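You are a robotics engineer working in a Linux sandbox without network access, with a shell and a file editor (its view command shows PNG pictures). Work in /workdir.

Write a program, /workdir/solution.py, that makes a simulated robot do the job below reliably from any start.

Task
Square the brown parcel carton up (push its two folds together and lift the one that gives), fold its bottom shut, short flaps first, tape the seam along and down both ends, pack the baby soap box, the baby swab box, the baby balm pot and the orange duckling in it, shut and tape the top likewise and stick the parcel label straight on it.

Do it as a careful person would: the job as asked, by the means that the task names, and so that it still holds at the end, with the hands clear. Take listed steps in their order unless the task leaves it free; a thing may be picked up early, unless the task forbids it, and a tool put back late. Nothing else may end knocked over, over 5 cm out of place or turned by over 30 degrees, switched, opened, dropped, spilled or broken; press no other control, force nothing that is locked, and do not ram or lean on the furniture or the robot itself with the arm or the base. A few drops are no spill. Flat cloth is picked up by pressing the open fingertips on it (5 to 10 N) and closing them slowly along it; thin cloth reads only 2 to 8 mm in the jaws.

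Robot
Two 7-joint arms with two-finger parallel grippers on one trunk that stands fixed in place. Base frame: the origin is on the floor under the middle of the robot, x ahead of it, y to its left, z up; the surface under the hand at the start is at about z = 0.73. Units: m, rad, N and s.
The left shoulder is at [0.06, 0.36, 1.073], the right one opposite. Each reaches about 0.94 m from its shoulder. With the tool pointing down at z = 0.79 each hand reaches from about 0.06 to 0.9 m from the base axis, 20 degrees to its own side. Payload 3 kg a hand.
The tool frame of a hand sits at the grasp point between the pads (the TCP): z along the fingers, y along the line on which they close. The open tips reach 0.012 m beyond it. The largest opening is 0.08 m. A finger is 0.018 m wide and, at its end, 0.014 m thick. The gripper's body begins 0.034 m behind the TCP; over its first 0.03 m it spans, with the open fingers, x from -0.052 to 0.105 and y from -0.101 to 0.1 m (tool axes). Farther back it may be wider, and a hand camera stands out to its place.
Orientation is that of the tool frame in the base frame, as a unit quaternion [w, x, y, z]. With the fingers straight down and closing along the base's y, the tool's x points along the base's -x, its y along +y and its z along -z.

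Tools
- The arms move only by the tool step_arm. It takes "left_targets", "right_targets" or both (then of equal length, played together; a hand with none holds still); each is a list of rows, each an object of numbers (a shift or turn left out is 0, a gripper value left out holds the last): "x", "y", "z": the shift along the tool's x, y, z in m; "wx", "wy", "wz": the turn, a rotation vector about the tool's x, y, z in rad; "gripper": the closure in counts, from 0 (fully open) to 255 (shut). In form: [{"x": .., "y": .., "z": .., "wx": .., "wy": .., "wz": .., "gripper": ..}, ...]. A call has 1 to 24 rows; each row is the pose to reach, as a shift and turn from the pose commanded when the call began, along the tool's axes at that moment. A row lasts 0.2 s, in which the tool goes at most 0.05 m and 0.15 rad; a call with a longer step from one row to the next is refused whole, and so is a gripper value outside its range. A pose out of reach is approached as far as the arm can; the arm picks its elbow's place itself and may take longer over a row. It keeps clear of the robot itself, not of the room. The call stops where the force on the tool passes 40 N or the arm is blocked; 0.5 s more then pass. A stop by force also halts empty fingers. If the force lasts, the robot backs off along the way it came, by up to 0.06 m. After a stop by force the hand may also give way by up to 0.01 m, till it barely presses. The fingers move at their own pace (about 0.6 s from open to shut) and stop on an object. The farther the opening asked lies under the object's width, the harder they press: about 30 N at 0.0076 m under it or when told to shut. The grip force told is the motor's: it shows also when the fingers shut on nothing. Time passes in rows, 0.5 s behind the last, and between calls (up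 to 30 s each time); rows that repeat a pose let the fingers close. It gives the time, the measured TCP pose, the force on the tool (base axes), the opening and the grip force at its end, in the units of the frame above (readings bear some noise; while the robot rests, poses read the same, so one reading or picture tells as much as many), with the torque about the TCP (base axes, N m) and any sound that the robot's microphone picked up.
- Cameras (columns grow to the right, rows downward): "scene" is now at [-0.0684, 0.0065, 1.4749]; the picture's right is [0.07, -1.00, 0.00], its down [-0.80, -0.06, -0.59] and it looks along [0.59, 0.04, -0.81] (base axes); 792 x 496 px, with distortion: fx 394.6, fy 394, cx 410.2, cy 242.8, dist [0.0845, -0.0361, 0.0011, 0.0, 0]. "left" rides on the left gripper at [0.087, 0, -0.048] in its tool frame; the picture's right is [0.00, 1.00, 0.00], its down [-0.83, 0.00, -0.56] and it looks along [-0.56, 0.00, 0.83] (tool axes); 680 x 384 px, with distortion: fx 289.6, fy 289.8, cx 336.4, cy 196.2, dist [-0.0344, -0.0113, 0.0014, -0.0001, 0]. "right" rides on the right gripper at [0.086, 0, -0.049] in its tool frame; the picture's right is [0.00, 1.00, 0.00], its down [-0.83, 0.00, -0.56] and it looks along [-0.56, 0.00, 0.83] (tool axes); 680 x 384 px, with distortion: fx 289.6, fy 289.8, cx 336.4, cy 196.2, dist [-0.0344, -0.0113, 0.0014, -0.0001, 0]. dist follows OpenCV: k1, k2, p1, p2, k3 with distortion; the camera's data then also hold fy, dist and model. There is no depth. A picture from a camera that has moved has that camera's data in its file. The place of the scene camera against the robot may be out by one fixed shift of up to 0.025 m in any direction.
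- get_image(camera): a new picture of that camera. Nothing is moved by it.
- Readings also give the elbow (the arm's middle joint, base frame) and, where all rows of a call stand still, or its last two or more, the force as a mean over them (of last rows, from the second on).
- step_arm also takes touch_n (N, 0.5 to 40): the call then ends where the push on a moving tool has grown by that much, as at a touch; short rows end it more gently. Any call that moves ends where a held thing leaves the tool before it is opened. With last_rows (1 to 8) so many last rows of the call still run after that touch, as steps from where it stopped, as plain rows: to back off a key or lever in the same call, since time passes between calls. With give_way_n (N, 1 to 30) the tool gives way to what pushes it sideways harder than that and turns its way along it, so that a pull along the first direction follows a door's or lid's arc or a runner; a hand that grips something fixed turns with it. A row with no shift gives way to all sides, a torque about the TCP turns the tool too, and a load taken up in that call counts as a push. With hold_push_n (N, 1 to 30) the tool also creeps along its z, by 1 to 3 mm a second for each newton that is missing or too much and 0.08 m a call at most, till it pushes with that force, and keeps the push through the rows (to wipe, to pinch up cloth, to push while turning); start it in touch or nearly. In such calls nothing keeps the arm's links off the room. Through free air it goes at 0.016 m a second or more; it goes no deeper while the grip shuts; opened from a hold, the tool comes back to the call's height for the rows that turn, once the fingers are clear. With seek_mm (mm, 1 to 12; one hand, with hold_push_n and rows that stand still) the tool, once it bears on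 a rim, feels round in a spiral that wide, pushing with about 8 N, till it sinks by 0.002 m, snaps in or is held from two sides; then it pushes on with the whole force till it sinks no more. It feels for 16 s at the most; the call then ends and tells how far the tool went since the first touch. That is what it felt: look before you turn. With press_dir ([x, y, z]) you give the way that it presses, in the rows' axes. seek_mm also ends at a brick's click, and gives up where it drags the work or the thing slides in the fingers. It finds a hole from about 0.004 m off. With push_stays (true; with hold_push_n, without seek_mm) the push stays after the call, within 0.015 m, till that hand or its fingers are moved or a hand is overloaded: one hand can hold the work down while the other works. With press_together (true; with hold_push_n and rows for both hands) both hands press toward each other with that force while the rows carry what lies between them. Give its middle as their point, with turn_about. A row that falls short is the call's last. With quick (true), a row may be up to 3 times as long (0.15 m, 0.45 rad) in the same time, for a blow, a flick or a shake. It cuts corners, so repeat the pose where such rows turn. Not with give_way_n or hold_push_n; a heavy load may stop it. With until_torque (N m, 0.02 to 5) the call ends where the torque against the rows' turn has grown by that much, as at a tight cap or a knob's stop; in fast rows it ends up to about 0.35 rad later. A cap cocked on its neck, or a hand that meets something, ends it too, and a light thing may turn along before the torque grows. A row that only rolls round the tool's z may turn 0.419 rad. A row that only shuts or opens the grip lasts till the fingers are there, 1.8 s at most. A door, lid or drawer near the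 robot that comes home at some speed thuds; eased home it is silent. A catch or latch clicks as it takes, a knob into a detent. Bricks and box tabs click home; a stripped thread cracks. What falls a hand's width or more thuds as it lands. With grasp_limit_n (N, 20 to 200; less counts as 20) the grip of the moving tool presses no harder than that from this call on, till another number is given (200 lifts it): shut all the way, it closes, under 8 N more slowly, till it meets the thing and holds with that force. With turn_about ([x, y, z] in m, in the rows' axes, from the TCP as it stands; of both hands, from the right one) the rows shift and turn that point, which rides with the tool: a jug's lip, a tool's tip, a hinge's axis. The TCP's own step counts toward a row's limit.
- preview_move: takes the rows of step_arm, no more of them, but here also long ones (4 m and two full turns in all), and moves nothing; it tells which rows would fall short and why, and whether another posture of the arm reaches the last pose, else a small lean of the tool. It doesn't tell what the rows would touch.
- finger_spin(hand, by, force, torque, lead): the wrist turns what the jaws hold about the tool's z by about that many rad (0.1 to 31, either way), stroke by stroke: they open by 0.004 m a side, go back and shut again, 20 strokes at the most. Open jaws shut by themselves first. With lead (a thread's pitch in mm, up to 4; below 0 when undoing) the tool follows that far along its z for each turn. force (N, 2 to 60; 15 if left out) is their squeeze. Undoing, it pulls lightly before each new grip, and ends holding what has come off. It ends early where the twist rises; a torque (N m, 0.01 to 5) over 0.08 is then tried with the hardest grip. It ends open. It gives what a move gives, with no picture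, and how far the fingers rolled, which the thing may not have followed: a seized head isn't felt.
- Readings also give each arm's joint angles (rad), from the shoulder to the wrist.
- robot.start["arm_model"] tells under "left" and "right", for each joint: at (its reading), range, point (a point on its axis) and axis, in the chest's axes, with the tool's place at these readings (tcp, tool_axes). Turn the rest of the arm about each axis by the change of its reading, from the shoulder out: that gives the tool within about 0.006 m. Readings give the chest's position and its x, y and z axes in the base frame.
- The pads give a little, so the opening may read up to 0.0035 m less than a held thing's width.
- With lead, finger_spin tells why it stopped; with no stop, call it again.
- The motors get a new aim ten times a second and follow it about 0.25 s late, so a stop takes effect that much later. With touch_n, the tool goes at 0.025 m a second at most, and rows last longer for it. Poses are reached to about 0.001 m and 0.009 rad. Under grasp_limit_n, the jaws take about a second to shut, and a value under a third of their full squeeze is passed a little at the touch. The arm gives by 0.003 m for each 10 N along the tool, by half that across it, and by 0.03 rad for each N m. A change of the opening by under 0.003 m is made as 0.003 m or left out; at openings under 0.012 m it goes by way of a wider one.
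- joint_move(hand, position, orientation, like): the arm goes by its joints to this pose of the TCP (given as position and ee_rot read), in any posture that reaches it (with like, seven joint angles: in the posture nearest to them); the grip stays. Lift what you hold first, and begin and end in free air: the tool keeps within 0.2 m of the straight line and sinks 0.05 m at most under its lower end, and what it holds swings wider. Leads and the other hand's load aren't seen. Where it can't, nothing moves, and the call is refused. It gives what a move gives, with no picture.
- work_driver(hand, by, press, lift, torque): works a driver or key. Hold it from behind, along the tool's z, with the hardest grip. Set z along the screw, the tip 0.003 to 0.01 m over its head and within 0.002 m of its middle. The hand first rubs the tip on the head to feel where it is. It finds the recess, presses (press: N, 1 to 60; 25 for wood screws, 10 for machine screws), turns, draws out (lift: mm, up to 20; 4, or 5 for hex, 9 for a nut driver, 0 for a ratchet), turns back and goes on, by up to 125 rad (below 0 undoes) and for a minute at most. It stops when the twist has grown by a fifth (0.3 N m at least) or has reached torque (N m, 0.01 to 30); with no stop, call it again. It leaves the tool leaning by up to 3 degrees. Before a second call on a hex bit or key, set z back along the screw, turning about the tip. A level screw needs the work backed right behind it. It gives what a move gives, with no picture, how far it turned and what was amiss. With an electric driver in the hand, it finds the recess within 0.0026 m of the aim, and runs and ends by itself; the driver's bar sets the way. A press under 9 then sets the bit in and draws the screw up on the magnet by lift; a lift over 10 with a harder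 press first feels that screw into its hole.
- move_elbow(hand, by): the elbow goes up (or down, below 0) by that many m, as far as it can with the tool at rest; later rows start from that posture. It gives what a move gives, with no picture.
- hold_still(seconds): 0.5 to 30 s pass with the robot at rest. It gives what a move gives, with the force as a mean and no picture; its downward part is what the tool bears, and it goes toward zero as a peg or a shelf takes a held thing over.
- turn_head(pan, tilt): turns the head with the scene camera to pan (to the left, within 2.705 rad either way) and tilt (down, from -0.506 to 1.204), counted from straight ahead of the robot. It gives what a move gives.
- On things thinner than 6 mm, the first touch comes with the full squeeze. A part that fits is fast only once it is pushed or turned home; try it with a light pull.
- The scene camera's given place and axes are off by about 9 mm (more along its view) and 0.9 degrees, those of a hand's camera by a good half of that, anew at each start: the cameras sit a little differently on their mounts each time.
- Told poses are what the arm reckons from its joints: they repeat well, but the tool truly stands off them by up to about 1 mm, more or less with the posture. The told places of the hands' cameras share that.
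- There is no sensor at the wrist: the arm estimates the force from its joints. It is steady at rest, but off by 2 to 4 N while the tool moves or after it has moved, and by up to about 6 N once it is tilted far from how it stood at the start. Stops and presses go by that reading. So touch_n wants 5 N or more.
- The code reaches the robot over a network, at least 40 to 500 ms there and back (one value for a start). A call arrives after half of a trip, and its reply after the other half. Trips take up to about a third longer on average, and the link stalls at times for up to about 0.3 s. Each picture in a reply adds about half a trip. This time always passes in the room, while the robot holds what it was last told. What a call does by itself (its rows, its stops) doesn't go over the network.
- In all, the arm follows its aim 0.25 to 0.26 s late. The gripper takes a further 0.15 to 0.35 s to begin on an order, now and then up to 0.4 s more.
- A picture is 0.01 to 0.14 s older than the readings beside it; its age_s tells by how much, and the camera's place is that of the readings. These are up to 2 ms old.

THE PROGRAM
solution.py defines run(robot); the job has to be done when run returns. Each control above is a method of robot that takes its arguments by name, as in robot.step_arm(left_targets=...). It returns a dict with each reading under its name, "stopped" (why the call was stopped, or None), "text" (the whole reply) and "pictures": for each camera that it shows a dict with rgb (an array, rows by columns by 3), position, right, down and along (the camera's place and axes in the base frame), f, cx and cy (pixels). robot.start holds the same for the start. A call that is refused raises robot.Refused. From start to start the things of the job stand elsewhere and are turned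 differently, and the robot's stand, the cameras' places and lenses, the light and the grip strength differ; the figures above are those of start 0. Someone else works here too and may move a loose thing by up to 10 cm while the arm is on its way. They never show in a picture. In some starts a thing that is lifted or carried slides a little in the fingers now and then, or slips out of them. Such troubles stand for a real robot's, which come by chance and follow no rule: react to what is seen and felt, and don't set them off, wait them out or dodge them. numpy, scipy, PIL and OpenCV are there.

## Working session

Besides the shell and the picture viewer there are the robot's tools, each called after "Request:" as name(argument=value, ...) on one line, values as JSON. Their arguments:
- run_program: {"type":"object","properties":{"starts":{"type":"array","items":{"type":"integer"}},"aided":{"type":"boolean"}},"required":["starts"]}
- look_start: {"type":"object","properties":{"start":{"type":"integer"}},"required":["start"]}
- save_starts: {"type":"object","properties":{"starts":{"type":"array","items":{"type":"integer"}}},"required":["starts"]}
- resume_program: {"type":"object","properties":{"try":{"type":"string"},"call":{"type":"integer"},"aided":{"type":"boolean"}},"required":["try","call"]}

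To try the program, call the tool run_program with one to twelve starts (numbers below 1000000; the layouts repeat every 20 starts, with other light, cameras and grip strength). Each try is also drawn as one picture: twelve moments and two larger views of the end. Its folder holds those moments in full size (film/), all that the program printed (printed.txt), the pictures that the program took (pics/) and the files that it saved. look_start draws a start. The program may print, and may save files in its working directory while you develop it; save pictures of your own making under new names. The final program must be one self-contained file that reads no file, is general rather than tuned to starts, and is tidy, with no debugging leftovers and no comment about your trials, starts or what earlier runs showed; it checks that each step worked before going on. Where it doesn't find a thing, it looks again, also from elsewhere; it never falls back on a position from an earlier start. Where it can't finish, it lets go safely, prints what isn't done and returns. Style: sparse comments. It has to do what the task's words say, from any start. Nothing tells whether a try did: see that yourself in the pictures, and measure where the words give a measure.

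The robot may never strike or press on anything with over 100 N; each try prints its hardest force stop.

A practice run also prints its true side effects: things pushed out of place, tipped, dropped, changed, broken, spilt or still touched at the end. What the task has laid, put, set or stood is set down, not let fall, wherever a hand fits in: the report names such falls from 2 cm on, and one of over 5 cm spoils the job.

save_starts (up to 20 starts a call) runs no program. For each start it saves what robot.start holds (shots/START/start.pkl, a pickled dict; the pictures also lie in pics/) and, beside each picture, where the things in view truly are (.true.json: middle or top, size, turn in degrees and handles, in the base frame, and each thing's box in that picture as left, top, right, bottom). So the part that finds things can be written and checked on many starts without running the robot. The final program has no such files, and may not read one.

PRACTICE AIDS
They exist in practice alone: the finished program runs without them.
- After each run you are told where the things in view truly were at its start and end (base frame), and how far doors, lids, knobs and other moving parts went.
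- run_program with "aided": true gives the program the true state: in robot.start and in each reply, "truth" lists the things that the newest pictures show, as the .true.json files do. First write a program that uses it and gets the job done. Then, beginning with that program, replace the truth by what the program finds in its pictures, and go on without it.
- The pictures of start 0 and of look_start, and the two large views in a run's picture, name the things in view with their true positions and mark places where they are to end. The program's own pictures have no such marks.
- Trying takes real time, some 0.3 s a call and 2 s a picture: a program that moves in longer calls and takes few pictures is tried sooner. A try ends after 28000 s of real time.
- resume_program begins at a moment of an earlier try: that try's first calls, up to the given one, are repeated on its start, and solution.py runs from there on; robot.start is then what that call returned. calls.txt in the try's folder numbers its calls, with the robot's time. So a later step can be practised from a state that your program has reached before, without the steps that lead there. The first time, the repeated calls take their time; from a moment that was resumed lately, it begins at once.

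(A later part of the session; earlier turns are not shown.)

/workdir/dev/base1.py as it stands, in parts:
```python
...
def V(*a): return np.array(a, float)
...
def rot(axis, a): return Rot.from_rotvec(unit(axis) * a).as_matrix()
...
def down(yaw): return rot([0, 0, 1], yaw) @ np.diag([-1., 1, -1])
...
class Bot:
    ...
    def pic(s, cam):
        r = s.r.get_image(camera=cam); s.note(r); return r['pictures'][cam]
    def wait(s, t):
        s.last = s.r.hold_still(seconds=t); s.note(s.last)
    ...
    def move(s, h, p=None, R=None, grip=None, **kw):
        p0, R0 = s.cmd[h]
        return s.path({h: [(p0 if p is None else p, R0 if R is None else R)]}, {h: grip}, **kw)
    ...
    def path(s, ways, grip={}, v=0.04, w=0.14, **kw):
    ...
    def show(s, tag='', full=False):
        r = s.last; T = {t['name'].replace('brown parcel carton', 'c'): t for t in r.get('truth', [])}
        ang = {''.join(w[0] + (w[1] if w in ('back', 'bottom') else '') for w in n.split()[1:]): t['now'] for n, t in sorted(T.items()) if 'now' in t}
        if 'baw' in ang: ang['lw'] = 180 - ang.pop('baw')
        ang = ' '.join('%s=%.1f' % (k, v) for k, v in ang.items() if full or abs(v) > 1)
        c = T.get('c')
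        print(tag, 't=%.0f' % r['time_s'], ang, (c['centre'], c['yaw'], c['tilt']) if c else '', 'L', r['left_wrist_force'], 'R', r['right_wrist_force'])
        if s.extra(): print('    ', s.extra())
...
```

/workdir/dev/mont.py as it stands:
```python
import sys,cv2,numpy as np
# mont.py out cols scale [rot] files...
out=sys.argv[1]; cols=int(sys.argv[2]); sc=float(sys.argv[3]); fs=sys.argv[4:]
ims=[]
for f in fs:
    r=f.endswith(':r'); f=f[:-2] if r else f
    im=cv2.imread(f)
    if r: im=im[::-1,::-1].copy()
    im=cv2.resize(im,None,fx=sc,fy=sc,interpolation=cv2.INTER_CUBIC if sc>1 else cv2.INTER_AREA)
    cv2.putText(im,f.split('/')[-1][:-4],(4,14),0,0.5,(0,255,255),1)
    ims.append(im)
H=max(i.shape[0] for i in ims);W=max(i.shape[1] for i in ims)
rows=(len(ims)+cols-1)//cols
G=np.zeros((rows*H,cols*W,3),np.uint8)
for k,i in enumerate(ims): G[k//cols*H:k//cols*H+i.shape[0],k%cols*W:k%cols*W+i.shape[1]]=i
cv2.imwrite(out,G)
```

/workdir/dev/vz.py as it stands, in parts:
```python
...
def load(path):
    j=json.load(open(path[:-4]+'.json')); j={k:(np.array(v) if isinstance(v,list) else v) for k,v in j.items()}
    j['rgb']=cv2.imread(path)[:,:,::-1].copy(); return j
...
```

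View /tmp/a.png

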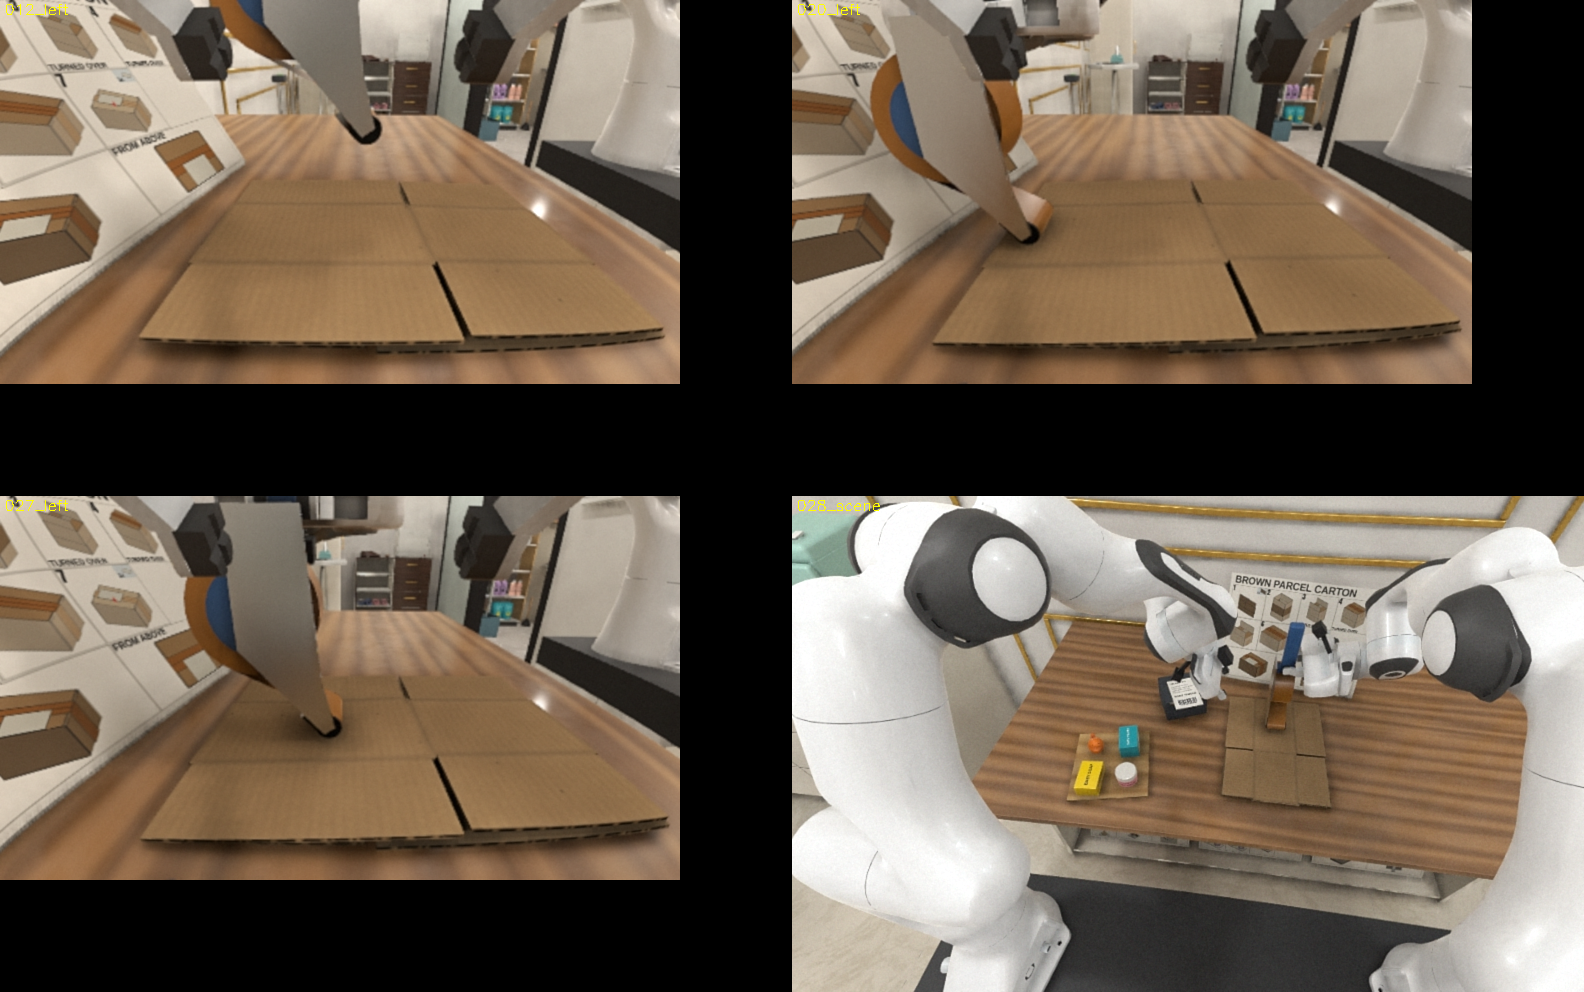

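```bash
cd /workdir/dev; cat > e3.py <<'EOF'
def run(robot):
    b = Bot(robot)
    y=-0.112; x0=0.391; xf=x0+0.36
    b.path({'left':[(V(x0-0.03,y,0.9),down(0))],'right':[(V(xf+0.02,y,0.9),down(0))]},{'left':255,'right':255})
    b.pic('scene')
    tl,tr=-5,-10
    RL=down(0)@rot(Y,tl*D); RR=down(0)@rot(Y,tr*D)
    zl=0.7432+abs(tl)*0.00015; zr=0.7432+abs(tr)*0.00015
    b.path({'left':[(V(x0-0.025,y,zl),RL),(V(x0-0.012,y,zl),RL)],'right':[(V(xf+0.025,y,zr),RR),(V(xf+0.012,y,zr),RR)]},v=0.03)
    dx=0.0
    b.path({'right':[(V(xf+dx,y,zr),RR)],'left':[(V(x0-dx,y,zl),RL)]},v=0.003); b.show('%.3f'%dx)
    def at(a,sq,R=RR): return V(xf+0.009-sq-0.15*(1-np.cos(a*D)),y,zr+0.15*(np.sin(a*D)-np.sin(2*D))-0.008*np.sin(a*D)),R
    for a in (5,10,15,20):
        b.path({'right':[at(a,0.009)]},v=0.004); b.show('a%d'%a)
    RL=down(0)@rot(Y,-33*D)
    b.path({'right':[at(30,0.002,down(0))],'left':[(V(x0-0.011,y,0.747),RL)]},v=0.004,w=0.05); b.show('relax')
    for a0,a1 in ((35,60),(65,80),(85,90)):
        b.path({'right':[at(a,0.001,down(0)) for a in range(a0,a1+1,5)]},v=0.01); b.show(a1)
    for a in (95,100,105,110,115,120):
        b.path({'right':[at(a,0.001,down(0))]},v=0.01); b.show(a)
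    b.pic('scene')
    b.move('right',b.cmd['right'][0]+V(0.12,0,0.015),v=0.01); b.show('back')
    b.move('left',b.cmd['left'][0]+V(-0.05,0,0.0),v=0.01); b.show('back')
    b.move('left',b.cmd['left'][0]+V(0,0.15,0.2),down(0)); b.wait(10); b.show('w')
    b.pic('scene')
EOF
cat base1.py e3.py > ../solution.py
```

```text
(no output)
```

Request:
run_program(starts=[19], aided=true)

```text
start 19: the program ran to its end; ended at 52 s after 24 calls; force stops 4, the hardest at 45 N; side effects: none; picture: runs/015_start19/film.png
truly, at the start (base frame, m): brown parcel carton middle [0.496, -0.112, 0.732], turned 0.0 degrees; baby soap box middle [0.394, 0.339, 0.754], turned 5.0 degrees; brown parcel carton inside top [0.496, -0.162, 0.808], turned 0.0 degrees; baby swab box middle [0.516, 0.272, 0.759], turned 15.0 degrees; baby balm pot middle [0.411, 0.252, 0.758], turned -79.0 degrees; orange duckling middle [0.5, 0.359, 0.761], turned -149.0 degrees; parcel label middle [0.673, 0.147, 0.805], turned -67.0 degrees; brown parcel carton left bottom flap middle [0.466, -0.202, 0.738], turned to 0.0 degrees (shut 90.0, open 0.0); brown parcel carton left wall middle [0.465, -0.112, 0.738], turned to 2.0 degrees (shut 90.0, open 0.0); brown parcel carton front bottom flap middle [0.496, -0.206, 0.732], turned to 0.0 degrees (shut 90.0, open 0.0); brown parcel carton back bottom flap middle [0.646, -0.206, 0.741], turned to 0.0 degrees (shut 90.0, open 0.0); brown parcel carton back wall middle [0.645, -0.112, 0.741], turned to 178.0 degrees (shut 90.0, open 0.0); brown parcel carton left top flap middle [0.465, -0.022, 0.738], turned to 0.0 degrees (shut 90.0, open 0.0); gift board middle [0.457, 0.307, 0.734], turned -79.0 degrees; brown parcel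 carton front top flap middle [0.495, -0.018, 0.732], turned to 0.0 degrees (shut 90.0, open 0.0); blue tape gun middle [0.467, -0.401, 0.759], turned -7.0 degrees
truly, at the end (base frame, m): brown parcel carton middle [0.459, -0.126, 0.732], turned 1.0 degrees; baby soap box middle [0.394, 0.339, 0.754], turned 5.0 degrees; brown parcel carton inside top [0.46, -0.175, 0.808], turned 1.0 degrees; baby swab box middle [0.516, 0.272, 0.759], turned 15.0 degrees; baby balm pot middle [0.411, 0.252, 0.758], turned -79.0 degrees; orange duckling middle [0.5, 0.359, 0.761], turned -149.0 degrees; parcel label middle [0.673, 0.147, 0.805], turned -67.0 degrees; brown parcel carton left wall middle [0.415, -0.126, 0.778], turned to 35.0 degrees (shut 90.0, open 0.0); brown parcel carton back wall middle [0.582, -0.124, 0.822], turned to 145.0 degrees (shut 90.0, open 0.0); brown parcel carton left top flap middle [0.414, -0.036, 0.778], turned to -0.0 degrees (shut 90.0, open 0.0); brown parcel carton back top flap middle [0.581, -0.03, 0.822], turned to 0.0 degrees (shut 90.0, open 0.0); brown parcel carton left bottom flap middle [0.416, -0.216, 0.778], turned to -0.0 degrees (shut 90.0, open 0.0); brown parcel carton right top flap middle [0.625, -0.033, 0.775], turned to 0.4 degrees (shut 90.0, open 0.0); brown parcel carton back bottom flap middle [0.583, -0.218, 0.822], turned to 0.0 degrees (shut 90.0, open 0.0); brown parcel carton front top flap middle [0.458, -0.032, 0.732], turned to 0.2 degrees (shut 90.0, open 0.0); brown parcel carton front bottom flap middle [0.461, -0.219, 0.732], turned to 0.1 degrees (shut 90.0, open 0.0)
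truly, parts that move: brown parcel carton left bottom flap turns from 90 (shut) to 0 (open) degrees: 0 at the start, 0 to 0 on the way, -0 at the end; brown parcel carton left wall turns from 90 (shut) to 0 (open) degrees: 2 at the start, 2 to 86.2 on the way, 35 at the end; brown parcel carton front bottom flap turns from 90 (shut) to 0 (open) degrees: 0 at the start, 0 to 0.1 on the way, 0.1 at the end; brown parcel carton back bottom flap turns from 90 (shut) to 0 (open) degrees: 0 at the start, 0 to 0 on the way, 0 at the end; brown parcel carton back wall turns from 90 (shut) to 0 (open) degrees: 178 at the start, 93.8 to 178 on the way, 145 at the end; brown parcel carton left top flap turns from 90 (shut) to 0 (open) degrees: 0 at the start, 0 to 0 on the way, -0 at the end; brown parcel carton front top flap turns from 90 (shut) to 0 (open) degrees: 0 at the start, 0 to 0.2 on the way, 0.2 at the end; brown parcel carton right top flap turns from 90 (shut) to 0 (open) degrees: -0 at the start, -0 to 0.4 on the way, 0.4 at the end
0, 0) L [-19.4, -0.1, -0.7] R [18.8, 0.3, 4.1]
relax t=18 lw=32.7 ([0.496, -0.112, 0.736], 0.0, 2) L [-3.8, -1.4, -3.4] R [6.1, -0.8, 0.0]
60 t=21 lw=64.2 ([0.497, -0.112, 0.736], 0.0, 3) L [-1.5, -1.8, -4.2] R [4.6, -1.4, 2.8]
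80 t=24 lw=85.2 ([0.499, -0.111, 0.737], 0.0, 3) L [-0.1, -1.9, -4.4] R [3.1, -1.2, 0.7]
90 t=25 lw=86.2 ([0.512, -0.113, 0.769], 0.0, 14) L [-7.5, -2.0, -5.4] R [8.6, -2.1, 1.9]
95 t=26 lw=83.7 ([0.504, -0.114, 0.773], 0.0, 17) L [-18.2, -1.3, -9.9] R [18.9, -0.9, 7.0]
100 t=28 lw=84.1 ([0.498, -0.115, 0.775], 1.0, 18) L [-29.0, -0.8, -13.8] R [33.0, -2.2, 13.0]
  stop: stopped in row 2 (right hand): the force on the tool passed its limit at 43 N (the reading
105 t=29 lw=82.6 ([0.496, -0.12, 0.771], 0.0, 19) L [-5.9, -2.8, -3.3] R [6.2, -0.9, 3.5]
     ['stopped in row 2 (right hand): the force on the tool passed its limit at 43 N (the readings are from after the stop); the commanded pose is now the measured one']
  stop: stopped in row 4 (right hand): the force on the tool passed its limit at 42 N (the reading
110 t=31 lw=81.5 ([0.483, -0.124, 0.773], 1.0, 20) L [-7.3, -0.5, -5.9] R [9.8, -1.1, 3.9]
     ['stopped in row 4 (right hand): the force on the tool passed its limit at 42 N (the readings are from after the stop); the commanded pose is now the measured one']
  stop: stopped in row 5 (right hand): the force on the tool passed its limit at 45 N (the reading
115 t=32 lw=82.8 ([0.472, -0.125, 0.768], 1.0, 18) L [-9.9, -2.4, -7.7] R [12.5, -1.2, 4.8]
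     ['stopped in row 5 (right hand): the force on the tool passed its limit at 45 N (the readings are from after the stop); the commanded pose is now the measured one']
  stop: stopped in row 5 (right hand): the force on the tool passed its limit at 44 N (the reading
120 t=34 lw=84.9 ([0.462, -0.128, 0.766], 1.0, 16) L [-5.9, -1.7, -5.2] R [8.2, -2.4, 2.3]
     ['stopped in row 5 (right hand): the force on the tool passed its limit at 44 N (the readings are from after the stop); the commanded pose is now the measured one']
back t=38 lw=35.0  L [0.5, -2.2, -3.0] R [-0.4, -1.1, 1.4]
  !short left 0.029 [2.217, 1.023, -0.935, 2.297, -0.529, 0.056, 1.998] []
back t=40 lw=35.0  L [25.1, -7.5, 21.6] R [0.2, -1.1, 1.7]
  !short left 0.257 [2.217, 1.025, -0.935, 2.297, -0.529, 0.056, 1.998] ["left hand out of reach, approached as far as the arm can: row 1 (row 1: the arm would meet the robot's body; short by 0.036 m and 0.087 rad)"]
w t=51 lw=35.0  L [24.2, -7.4, 22.2] R [0.1, -1.2, 1.9]
```

```bash
cd /workdir; ls; ls dev runs; cat dev/base1.py; cat dev/e3.py; cat dev/gun.py; cat dev/m.sh
```

```text
dev
pics
runs
shots
solution.py
start0
dev:
base0.py
base1.py
e1.py
e2.py
e3.py
e4.py
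e5.py
gun.py
m.sh
mont.py
vz.py

runs:
002_start5
003_start5
004_start5
005_start5
006_start5
007_start5
008_start19
009_start19
010_start19
011_start19
012_start19
013_start19
014_start19
015_start19
import time
import numpy as np
import cv2
from scipy.spatial.transform import Rotation as Rot, Slerp
np.set_printoptions(precision=4, suppress=True, linewidth=200)
D = np.pi / 180
def V(*a): return np.array(a, float)
X, Y, Z = np.eye(3)
def unit(v):
    v = np.asarray(v, float); return v / np.linalg.norm(v)
def q2R(q): return Rot.from_quat([q[1], q[2], q[3], q[0]]).as_matrix()
def R2q(R):
    x, y, z, w = Rot.from_matrix(R).as_quat(); return [float(w), float(x), float(y), float(z)]
def rot(axis, a): return Rot.from_rotvec(unit(axis) * a).as_matrix()
def frame(z, x):
    z = unit(z); x = unit(np.asarray(x, float) - z * np.dot(x, z)); return np.column_stack([x, np.cross(z, x), z])
def down(yaw): return rot([0, 0, 1], yaw) @ np.diag([-1., 1, -1])
def campose(eye, target, up=(0,0,1)):
    a = unit(np.asarray(target)-eye)
    d = unit(np.asarray(up,float) - a*np.dot(up,a))
    r = np.cross(d, a)
    C = np.column_stack([r,d,a])
    Ct = np.column_stack([[0,1,0],unit([-0.83,0,-0.56]),unit([-0.56,0,0.83])])
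    R = C@Ct.T
    return np.asarray(eye)-R@V(0.087,0,-0.048), R

class Bot:
    def __init__(s, robot):
        s.r = robot; s.last = robot.start
        if 'left_position' not in s.last: s.last = robot.hold_still(seconds=0.5)
        s.cmd = {h: s.pose(h) for h in ('left', 'right')}
        s.T = {}
        s.note(robot.start)
    def note(s, r):
        for t in r.get('truth', []): s.T[t['name'].replace('brown parcel carton', 'c')] = t
    def pose(s, h): return np.array(s.last[h + '_position']), q2R(s.last[h + '_ee_rot'])
    def pic(s, cam):
        r = s.r.get_image(camera=cam); s.note(r); return r['pictures'][cam]
    def wait(s, t):
        s.last = s.r.hold_still(seconds=t); s.note(s.last)
    def jm(s, h, p, R, like=None):
        kw = dict(like=list(like)) if like is not None else {}
        s.last = s.r.joint_move(hand=h, position=[float(x) for x in p], orientation=R2q(R), **kw)
        s.cmd[h] = (np.array(p, float), R)
        return s.last
    def move(s, h, p=None, R=None, grip=None, **kw):
        p0, R0 = s.cmd[h]
        return s.path({h: [(p0 if p is None else p, R0 if R is None else R)]}, {h: grip}, **kw)
    def grip(s, h, g, n=1, **kw):
        s.last = s.r.step_arm(**{h + '_targets': [{'gripper': g}] * n}, **kw); s.note(s.last); return s.last
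    def path(s, ways, grip={}, v=0.04, w=0.14, **kw):
        hs = list(ways); rows = {h: [] for h in hs}; prev = dict(s.cmd)
        for k in range(len(ways[hs[0]])):
            d = {h: (np.asarray(ways[h][k][0]) - prev[h][0], Rot.from_matrix(prev[h][1].T @ ways[h][k][1]).as_rotvec()) for h in hs}
            n = int(max(1, *[np.ceil(max(np.linalg.norm(a) / v, np.linalg.norm(b) / w) - 1e-6) for a, b in d.values()]))
            for h in hs:
                rows[h] += [(prev[h][0] + d[h][0] * i / n, prev[h][1] @ Rot.from_rotvec(d[h][1] * i / n).as_matrix()) for i in range(1, n + 1)]
                prev[h] = rows[h][-1]
        for a in range(0, len(rows[hs[0]]), 24):
            args = {}
            for h in hs:
                p0, R0 = s.cmd[h]; out = []
                for p, R in rows[h][a:a + 24]:
                    r = dict(zip(('x', 'y', 'z', 'wx', 'wy', 'wz'), map(float, np.r_[R0.T @ (p - p0), Rot.from_matrix(R0.T @ R).as_rotvec()])))
                    if grip.get(h) is not None: r['gripper'] = grip[h]
                    out.append(r)
                args[h + '_targets'] = out
            s.last = s.r.step_arm(**args, **kw); s.note(s.last)
            for h in hs:
                s.cmd[h] = s.pose(h) if s.last['stopped'] or 'hold_push_n' in kw else rows[h][a:a + 24][-1]
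                e = np.linalg.norm(s.pose(h)[0] - s.cmd[h][0])
                if e > 0.005 + 0.0005 * np.linalg.norm(s.last[h + "_wrist_force"]):
                    print('  !short', h, round(e, 3), s.last[h + '_joint angles'], s.extra())
                    if np.linalg.norm(s.last[h + '_wrist_force']) < 7: s.cmd[h] = s.pose(h)
            if s.last['stopped']:
                print('  stop:', s.last['stopped'][:90]); break
        return s.last
    def extra(s):
        return [l for l in s.last['text'].split('\n') if not l.startswith(('left_','right_','chest','head','time_s','left joints allow','right joints allow','stops so far'))]
    def show(s, tag='', full=False):
        r = s.last; T = {t['name'].replace('brown parcel carton', 'c'): t for t in r.get('truth', [])}
        ang = {''.join(w[0] + (w[1] if w in ('back', 'bottom') else '') for w in n.split()[1:]): t['now'] for n, t in sorted(T.items()) if 'now' in t}
        if 'baw' in ang: ang['lw'] = 180 - ang.pop('baw')
        ang = ' '.join('%s=%.1f' % (k, v) for k, v in ang.items() if full or abs(v) > 1)
        c = T.get('c')
        print(tag, 't=%.0f' % r['time_s'], ang, (c['centre'], c['yaw'], c['tilt']) if c else '', 'L', r['left_wrist_force'], 'R', r['right_wrist_force'])
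        if s.extra(): print('    ', s.extra())
    def ang(s, n):
        T = {t['name'].replace('brown parcel carton', 'c'): t for t in s.last.get('truth', [])}
        if n == 'wall':
            return T['c left wall']['now'] if 'c left wall' in T else 180 - T['c back wall']['now']
        return T['c ' + n]['now']
def run(robot):
    b = Bot(robot)
    y=-0.112; x0=0.391; xf=x0+0.36
    b.path({'left':[(V(x0-0.03,y,0.9),down(0))],'right':[(V(xf+0.02,y,0.9),down(0))]},{'left':255,'right':255})
    b.pic('scene')
    tl,tr=-5,-10
    RL=down(0)@rot(Y,tl*D); RR=down(0)@rot(Y,tr*D)
    zl=0.7432+abs(tl)*0.00015; zr=0.7432+abs(tr)*0.00015
    b.path({'left':[(V(x0-0.025,y,zl),RL),(V(x0-0.012,y,zl),RL)],'right':[(V(xf+0.025,y,zr),RR),(V(xf+0.012,y,zr),RR)]},v=0.03)
    dx=0.0
    b.path({'right':[(V(xf+dx,y,zr),RR)],'left':[(V(x0-dx,y,zl),RL)]},v=0.003); b.show('%.3f'%dx)
    def at(a,sq,R=RR): return V(xf+0.009-sq-0.15*(1-np.cos(a*D)),y,zr+0.15*(np.sin(a*D)-np.sin(2*D))-0.008*np.sin(a*D)),R
    for a in (5,10,15,20):
        b.path({'right':[at(a,0.009)]},v=0.004); b.show('a%d'%a)
    RL=down(0)@rot(Y,-33*D)
    b.path({'right':[at(30,0.002,down(0))],'left':[(V(x0-0.011,y,0.747),RL)]},v=0.004,w=0.05); b.show('relax')
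    for a0,a1 in ((35,60),(65,80),(85,90)):
        b.path({'right':[at(a,0.001,down(0)) for a in range(a0,a1+1,5)]},v=0.01); b.show(a1)
    for a in (95,100,105,110,115,120):
        b.path({'right':[at(a,0.001,down(0))]},v=0.01); b.show(a)
    b.pic('scene')
    b.move('right',b.cmd['right'][0]+V(0.12,0,0.015),v=0.01); b.show('back')
    b.move('left',b.cmd['left'][0]+V(-0.05,0,0.0),v=0.01); b.show('back')
    b.move('left',b.cmd['left'][0]+V(0,0.15,0.2),down(0)); b.wait(10); b.show('w')
    b.pic('scene')
GRIP=V(-0.181,0.033,0); GT=10*D
RGT=np.diag([-1.,1,-1])@rot(Y,-GT)
def gunpose(roller, tilt, yaw=0):
    h=V(-np.sin(tilt),0,np.cos(tilt)); zg=-Y; xg=-h
    Rg=rot(Z,yaw)@np.column_stack([xg,np.cross(zg,xg),zg])
    return np.asarray(roller)+Rg@GRIP, Rg@RGT
def truth(b,name):
    l=[t for t in b.last['truth'] if t['name'].endswith(name)]
    return l[0] if l else None
#!/bin/bash
# m.sh cols scale [first last]: montage of latest run's pictures
R=$(ls -d /workdir/runs/* | tail -1)
F=$(ls $R/pics/*.png | grep -v '/000_' | sed -n "${3:-1},${4:-99}p" | sed -e 's/\(left\|right\).png/\1.png:r/')
python3 /workdir/dev/mont.py /tmp/a.png $1 $2 $F
```

View /workdir/start0/pics/000_scene.png

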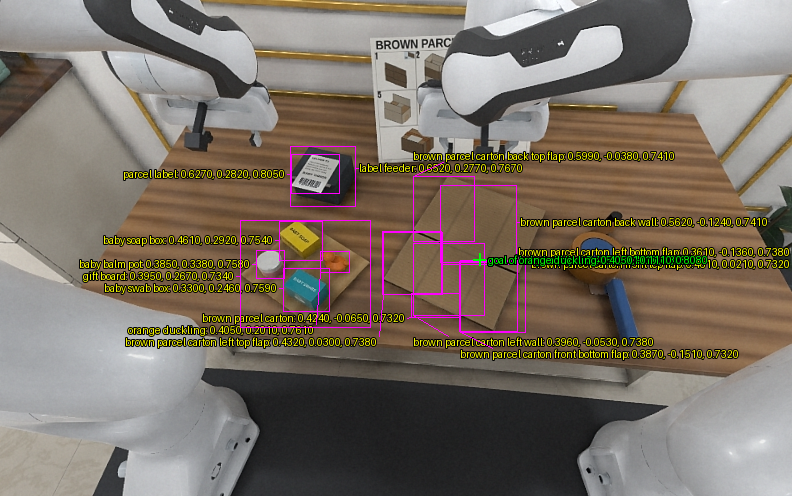

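```bash
cd /workdir; cat shots/19/pics/000_scene.true.json | python3 -c "
import json,sys
d=json.load(sys.stdin)
for t in (d if isinstance(d,list) else d.get('things',d)): print(t)
"; python3 -c "
import pickle
s=pickle.load(open('shots/19/start.pkl','rb'))
print(s.keys())
import pprint
pprint.pprint(s['arm_model'],width=200)
print(s['text'])
"
```

```text
{'name': 'brown parcel carton', 'centre': [0.496, -0.112, 0.732], 'size': [0.21, 0.111, 0.004], 'yaw': 0.0, 'tilt': 0, 'foot_top_z': [0.73, 0.733], 'box': [458, 304, 507, 311]}
{'name': 'baby soap box', 'centre': [0.394, 0.339, 0.754], 'size': [0.08, 0.052, 0.032], 'yaw': 5.0, 'tilt': 0, 'foot_top_z': [0.738, 0.77], 'box': [282, 265, 314, 299]}
{'name': 'brown parcel carton inside', 'top': [0.496, -0.162, 0.808], 'size': [0.198, 0.138], 'yaw': 0.0}
{'name': 'baby swab box', 'centre': [0.516, 0.272, 0.759], 'size': [0.074, 0.048, 0.042], 'yaw': 15.0, 'tilt': 0, 'foot_top_z': [0.738, 0.78], 'box': [327, 229, 348, 262]}
{'name': 'baby balm pot', 'centre': [0.411, 0.252, 0.758], 'size': [0.051, 0.051, 0.04], 'yaw': -79.0, 'tilt': 0, 'foot_top_z': [0.738, 0.778], 'box': [322, 266, 345, 291]}
{'name': 'orange duckling', 'centre': [0.5, 0.359, 0.761], 'size': [0.051, 0.04, 0.047], 'yaw': -149.0, 'tilt': 0, 'foot_top_z': [0.738, 0.785], 'box': [296, 237, 312, 257]}
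{'name': 'parcel label', 'centre': [0.673, 0.147, 0.805], 'size': [0.076, 0.114, 0.0], 'yaw': -67.0, 'tilt': 0, 'foot_top_z': [0.804, 0.806], 'box': [375, 181, 411, 213]}
{'name': 'brown parcel carton left bottom flap', 'centre': [0.466, -0.202, 0.738], 'handles': [[0.49, -0.232, 0.739]], 'moves': 'turns', 'axis': [1.0, 0.0, 0.03], 'pivot': [0.465, -0.164, 0.738], 'now': 0.0, 'shut_open': [90.0, 0.0], 'box': [503, 260, 538, 313]}
{'name': 'brown parcel carton left wall', 'centre': [0.465, -0.112, 0.738], 'moves': 'turns', 'axis': [0.0, -1.0, 0.0], 'pivot': [0.54, -0.112, 0.739], 'now': 2.0, 'shut_open': [90.0, 0.0], 'box': [461, 255, 505, 310]}
{'name': 'brown parcel carton front bottom flap', 'centre': [0.496, -0.206, 0.732], 'handles': [[0.462, -0.236, 0.732]], 'moves': 'turns', 'axis': [-1.0, 0.0, 0.0], 'pivot': [0.496, -0.168, 0.732], 'now': 0.0, 'shut_open': [90.0, 0.0], 'box': [504, 259, 539, 314]}
{'name': 'brown parcel carton back bottom flap', 'centre': [0.646, -0.206, 0.741], 'handles': [[0.68, -0.235, 0.741]], 'moves': 'turns', 'axis': [1.0, 0.0, 0.0], 'pivot': [0.646, -0.168, 0.741], 'now': 0.0, 'shut_open': [90.0, 0.0], 'box': [501, 205, 534, 262]}
{'name': 'brown parcel carton back wall', 'centre': [0.645, -0.112, 0.741], 'moves': 'turns', 'axis': [0.0, -1.0, 0.0], 'pivot': [0.75, -0.112, 0.739], 'now': 178.0, 'shut_open': [90.0, 0.0], 'box': [461, 200, 504, 260]}
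{'name': 'brown parcel carton left top flap', 'centre': [0.465, -0.022, 0.738], 'handles': [[0.465, 0.008, 0.738]], 'moves': 'turns', 'axis': [-1.0, 0.0, -0.03], 'pivot': [0.465, -0.06, 0.738], 'now': 0.0, 'shut_open': [90.0, 0.0], 'box': [429, 253, 463, 304]}
{'name': 'gift board', 'centre': [0.457, 0.307, 0.734], 'size': [0.19, 0.21, 0.008], 'yaw': -79.0, 'tilt': 0, 'foot_top_z': [0.73, 0.738], 'box': [275, 235, 358, 306]}
{'name': 'brown parcel carton front top flap', 'centre': [0.495, -0.018, 0.732], 'handles': [[0.495, 0.012, 0.732]], 'moves': 'turns', 'axis': [1.0, 0.0, 0.0], 'pivot': [0.495, -0.056, 0.732], 'now': 0.0, 'shut_open': [90.0, 0.0], 'box': [428, 252, 461, 305]}
{'name': 'blue tape gun', 'centre': [0.467, -0.401, 0.759], 'size': [0.307, 0.125, 0.058], 'yaw': -7.0, 'tilt': 0, 'foot_top_z': [0.73, 0.788], 'handles': [[0.372, -0.407, 0.759]], 'box': [574, 238, 634, 354]}
dict_keys(['stopped', 'text', 'time_s', 'left_position', 'left_ee_rot', 'left_wrist_force', 'left_wrist_torque', 'left_opening', 'left_grip_force', 'left_joint angles', 'left_elbow', 'right_position', 'right_ee_rot', 'right_wrist_force', 'right_wrist_torque', 'right_opening', 'right_grip_force', 'right_joint angles', 'right_elbow', 'chest position', 'chest axes', 'head pan, tilt', 'pictures', 'arm_model'])
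{'left': {'at': [-0.03246, -0.12427, 0.03421, 2.20767, 0.00489, 1.05854, -0.00122],
          'axis': [[0.0, 0.0, -1.0], [-0.0324, 0.9995, 0.0], [0.1239, 0.004, -0.9923], [0.0016, 1.0, 0.0042], [-0.8715, -0.0007, 0.4904], [-0.0008, 1.0, 0.0], [0.0003, 0.0, 1.0]],
          'point': [[0.06, 0.36, 0.0], [0.06, 0.36, 0.0], [0.0208, 0.3587, 0.3136], [0.1027, 0.3586, 0.3238], [0.4778, 0.3585, 0.2074], [0.4778, 0.3585, 0.2074], [0.5658, 0.3585, 0.1003]],
          'range': [[-2.86234, 2.86234], [-1.72788, 1.72788], [-2.86234, 2.86234], [0.10472, 3.03687], [-2.86234, 2.86234], [-0.57596, 3.12414], [-3.64774, 2.07694]],
          'slides': [False, False, False, False, False, False, False],
          'tcp': [0.5657, 0.3586, 0.0003],
          'tool_axes': [[-1.0, 0.0004, 0.0003], [0.0004, 1.0, 0.0], [-0.0003, 0.0, -1.0]]},
 'right': {'at': [0.3077, -0.17872, 0.09495, 2.30279, 0.01972, 1.017, 0.39043],
           'axis': [[0.0, 0.0, 1.0], [-0.3028, 0.9531, 0.0], [-0.1694, -0.0538, 0.9841], [-0.3904, 0.9205, -0.0169], [0.7864, 0.3239, -0.526], [-0.3808, 0.9246, -0.0001], [-0.0001, -0.0001, -1.0]],
           'point': [[0.06, -0.36, 0.0], [0.06, -0.36, 0.0], [0.0065, -0.377, 0.311], [0.0811, -0.3451, 0.3256], [0.4226, -0.2027, 0.1937], [0.4226, -0.2027, 0.1937], [0.5039, -0.1692, 0.0867]],
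           'range': [[-2.86234, 2.86234], [-1.72788, 1.72788], [-2.86234, 2.86234], [0.10472, 3.03687], [-2.86234, 2.86234], [-0.57596, 3.12414], [-3.64774, 2.07694]],
           'slides': [False, False, False, False, False, False, False],
           'tcp': [0.5039, -0.1692, -0.0133],
           'tool_axes': [[-1.0, -0.0002, 0.0001], [-0.0002, 1.0, -0.0001], [-0.0001, -0.0001, -1.0]]}}
time_s: 0.0
left_position: [0.5657, 0.3587, 1.0731]
left_ee_rot: [0.0, 0.0, 1.0, 0.0]
left_wrist_force: [0.0, 0.0, 0.1]
left_wrist_torque: [0.0, 0.0, 0.0]
left_opening: 0.08
left_grip_force: 0.1
left_joint angles: [-0.033, -0.124, 0.035, 2.208, 0.005, 1.059, -0.002]
left_elbow: [0.103, 0.3591, 1.3968]
right_position: [0.5039, -0.1692, 1.0597]
right_ee_rot: [0.0, 0.0, 1.0, 0.0]
right_wrist_force: [0.0, 0.0, 0.1]
right_wrist_torque: [-0.01, 0.01, 0.01]
right_opening: 0.08
right_grip_force: 0.1
right_joint angles: [0.307, -0.178, 0.094, 2.302, 0.019, 1.018, 0.391]
right_elbow: [0.081, -0.345, 1.3989]
chest position: [-0.0001, 0.0002, 1.0729]
chest axes: [[1.0, 0.0, 0.0], [0.0, 1.0, 0.0], [0.0, 0.0, 1.0]]
head pan, tilt: [0.122, 0.869]
```

```bash
cd /workdir; cat dev/vz.py dev/mont.py; ls runs/015_start19 runs/015_start19/film; cat runs/015_start19/printed.txt; ls pics
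```

```text
import json,cv2,numpy as np
def load(path):
    j=json.load(open(path[:-4]+'.json')); j={k:(np.array(v) if isinstance(v,list) else v) for k,v in j.items()}
    j['rgb']=cv2.imread(path)[:,:,::-1].copy(); return j
def project(pic,P):
    d=np.asarray(P,float)-pic['position']
    z=d@pic['along']; x=d@pic['right']/z; y=d@pic['down']/z
    k1,k2,p1,p2,k3=pic['dist']; r2=x*x+y*y; g=1+r2*(k1+r2*(k2+r2*k3))
    u=(x*g+2*p1*x*y+p2*(r2+2*x*x))*pic['f']+pic['cx']; v=(y*g+p1*(r2+2*y*y)+2*p2*x*y)*pic['fy']+pic['cy']
    bad=(z<0.01)|(r2>2.6)
    return np.stack([np.where(bad,-1e4,u),np.where(bad,-1e4,v)],-1)
def ray(pic,uv):
    K=np.array([[pic['f'],0,pic['cx']],[0,pic['fy'],pic['cy']],[0,0,1]])
    n=cv2.undistortPointsIter(np.array(uv,float).reshape(-1,1,2),K,np.array(pic['dist'],float),None,None,(3,30,1e-9)).reshape(-1,2)
    return n[:,:1]*pic['right']+n[:,1:]*pic['down']+pic['along']
def onz(pic,uv,z):
    r=ray(pic,uv); return pic['position']+r*((z-pic['position'][2])/r[:,2:])
def ortho(pic,o,eu,ev,nu,nv,res):
    u,v=np.meshgrid(np.arange(nu)*res,np.arange(nv)*res)
    P=np.array(o)+u[...,None]*np.array(eu)+v[...,None]*np.array(ev)
    m=project(pic,P).astype(np.float32)
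    return cv2.remap(pic['rgb'],m[...,0],m[...,1],cv2.INTER_CUBIC)
def grid(im,step,col=(255,255,255)):
    o=im.copy()
    for x in range(0,im.shape[1],step): cv2.line(o,(x,0),(x,im.shape[0]),col,1)
    for y in range(0,im.shape[0],step): cv2.line(o,(0,y),(im.shape[1],y),col,1)
    return cv2.addWeighted(im,0.75,o,0.25,0)
def save(p,im): cv2.imwrite(p,im[:,:,::-1])
import sys,cv2,numpy as np
# mont.py out cols scale [rot] files...
out=sys.argv[1]; cols=int(sys.argv[2]); sc=float(sys.argv[3]); fs=sys.argv[4:]
ims=[]
for f in fs:
    r=f.endswith(':r'); f=f[:-2] if r else f
    im=cv2.imread(f)
    if r: im=im[::-1,::-1].copy()
    im=cv2.resize(im,None,fx=sc,fy=sc,interpolation=cv2.INTER_CUBIC if sc>1 else cv2.INTER_AREA)
    cv2.putText(im,f.split('/')[-1][:-4],(4,14),0,0.5,(0,255,255),1)
    ims.append(im)
H=max(i.shape[0] for i in ims);W=max(i.shape[1] for i in ims)
rows=(len(ims)+cols-1)//cols
G=np.zeros((rows*H,cols*W,3),np.uint8)
for k,i in enumerate(ims): G[k//cols*H:k//cols*H+i.shape[0],k%cols*W:k%cols*W+i.shape[1]]=i
cv2.imwrite(out,G)
runs/015_start19:
calls.txt
film
film.png
pics
printed.txt
solution.py

runs/015_start19/film:
00_0s.png
01_5s.png
02_10s.png
03_18s.png
04_24s.png
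05_29s.png
06_34s.png
07_34s.png
08_40s.png
09_51s.png
10_52s.png
11_52s.png
0.000 t=9 lw=2.0 ([0.496, -0.113, 0.733], 0.0, 1) L [-18.8, 0.3, -0.7] R [22.1, -1.2, 1.3]
a5 t=10 lw=2.0 ([0.496, -0.113, 0.735], 0.0, 2) L [-19.6, 0.2, -0.1] R [20.4, -1.0, 1.2]
a10 t=12 lw=11.3 ([0.496, -0.113, 0.732], 0.0, 0) L [-19.7, -0.1, -0.2] R [21.6, -2.5, 0.7]
a15 t=14 lw=16.6 ([0.496, -0.113, 0.732], 0.0, 0) L [-19.6, -0.2, -0.9] R [19.9, -1.2, 2.2]
a20 t=15 lw=21.3 ([0.496, -0.113, 0.732], 0.0, 0) L [-19.4, -0.1, -0.7] R [18.8, 0.3, 4.1]
relax t=18 lw=32.7 ([0.496, -0.112, 0.736], 0.0, 2) L [-3.8, -1.4, -3.4] R [6.1, -0.8, 0.0]
60 t=21 lw=64.2 ([0.497, -0.112, 0.736], 0.0, 3) L [-1.5, -1.8, -4.2] R [4.6, -1.4, 2.8]
80 t=24 lw=85.2 ([0.499, -0.111, 0.737], 0.0, 3) L [-0.1, -1.9, -4.4] R [3.1, -1.2, 0.7]
90 t=25 lw=86.2 ([0.512, -0.113, 0.769], 0.0, 14) L [-7.5, -2.0, -5.4] R [8.6, -2.1, 1.9]
95 t=26 lw=83.7 ([0.504, -0.114, 0.773], 0.0, 17) L [-18.2, -1.3, -9.9] R [18.9, -0.9, 7.0]
100 t=28 lw=84.1 ([0.498, -0.115, 0.775], 1.0, 18) L [-29.0, -0.8, -13.8] R [33.0, -2.2, 13.0]
  stop: stopped in row 2 (right hand): the force on the tool passed its limit at 43 N (the reading
105 t=29 lw=82.6 ([0.496, -0.12, 0.771], 0.0, 19) L [-5.9, -2.8, -3.3] R [6.2, -0.9, 3.5]
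     ['stopped in row 2 (right hand): the force on the tool passed its limit at 43 N (the readings are from after the stop); the commanded pose is now the measured one']
  stop: stopped in row 4 (right hand): the force on the tool passed its limit at 42 N (the reading
110 t=31 lw=81.5 ([0.483, -0.124, 0.773], 1.0, 20) L [-7.3, -0.5, -5.9] R [9.8, -1.1, 3.9]
     ['stopped in row 4 (right hand): the force on the tool passed its limit at 42 N (the readings are from after the stop); the commanded pose is now the measured one']
  stop: stopped in row 5 (right hand): the force on the tool passed its limit at 45 N (the reading
115 t=32 lw=82.8 ([0.472, -0.125, 0.768], 1.0, 18) L [-9.9, -2.4, -7.7] R [12.5, -1.2, 4.8]
     ['stopped in row 5 (right hand): the force on the tool passed its limit at 45 N (the readings are from after the stop); the commanded pose is now the measured one']
  stop: stopped in row 5 (right hand): the force on the tool passed its limit at 44 N (the reading
120 t=34 lw=84.9 ([0.462, -0.128, 0.766], 1.0, 16) L [-5.9, -1.7, -5.2] R [8.2, -2.4, 2.3]
     ['stopped in row 5 (right hand): the force on the tool passed its limit at 44 N (the readings are from after the stop); the commanded pose is now the measured one']
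back t=38 lw=35.0  L [0.5, -2.2, -3.0] R [-0.4, -1.1, 1.4]
  !short left 0.029 [2.217, 1.023, -0.935, 2.297, -0.529, 0.056, 1.998] []
back t=40 lw=35.0  L [25.1, -7.5, 21.6] R [0.2, -1.1, 1.7]
  !short left 0.257 [2.217, 1.025, -0.935, 2.297, -0.529, 0.056, 1.998] ["left hand out of reach, approached as far as the arm can: row 1 (row 1: the arm would meet the robot's body; short by 0.036 m and 0.087 rad)"]
w t=51 lw=35.0  L [24.2, -7.4, 22.2] R [0.1, -1.2, 1.9]
```

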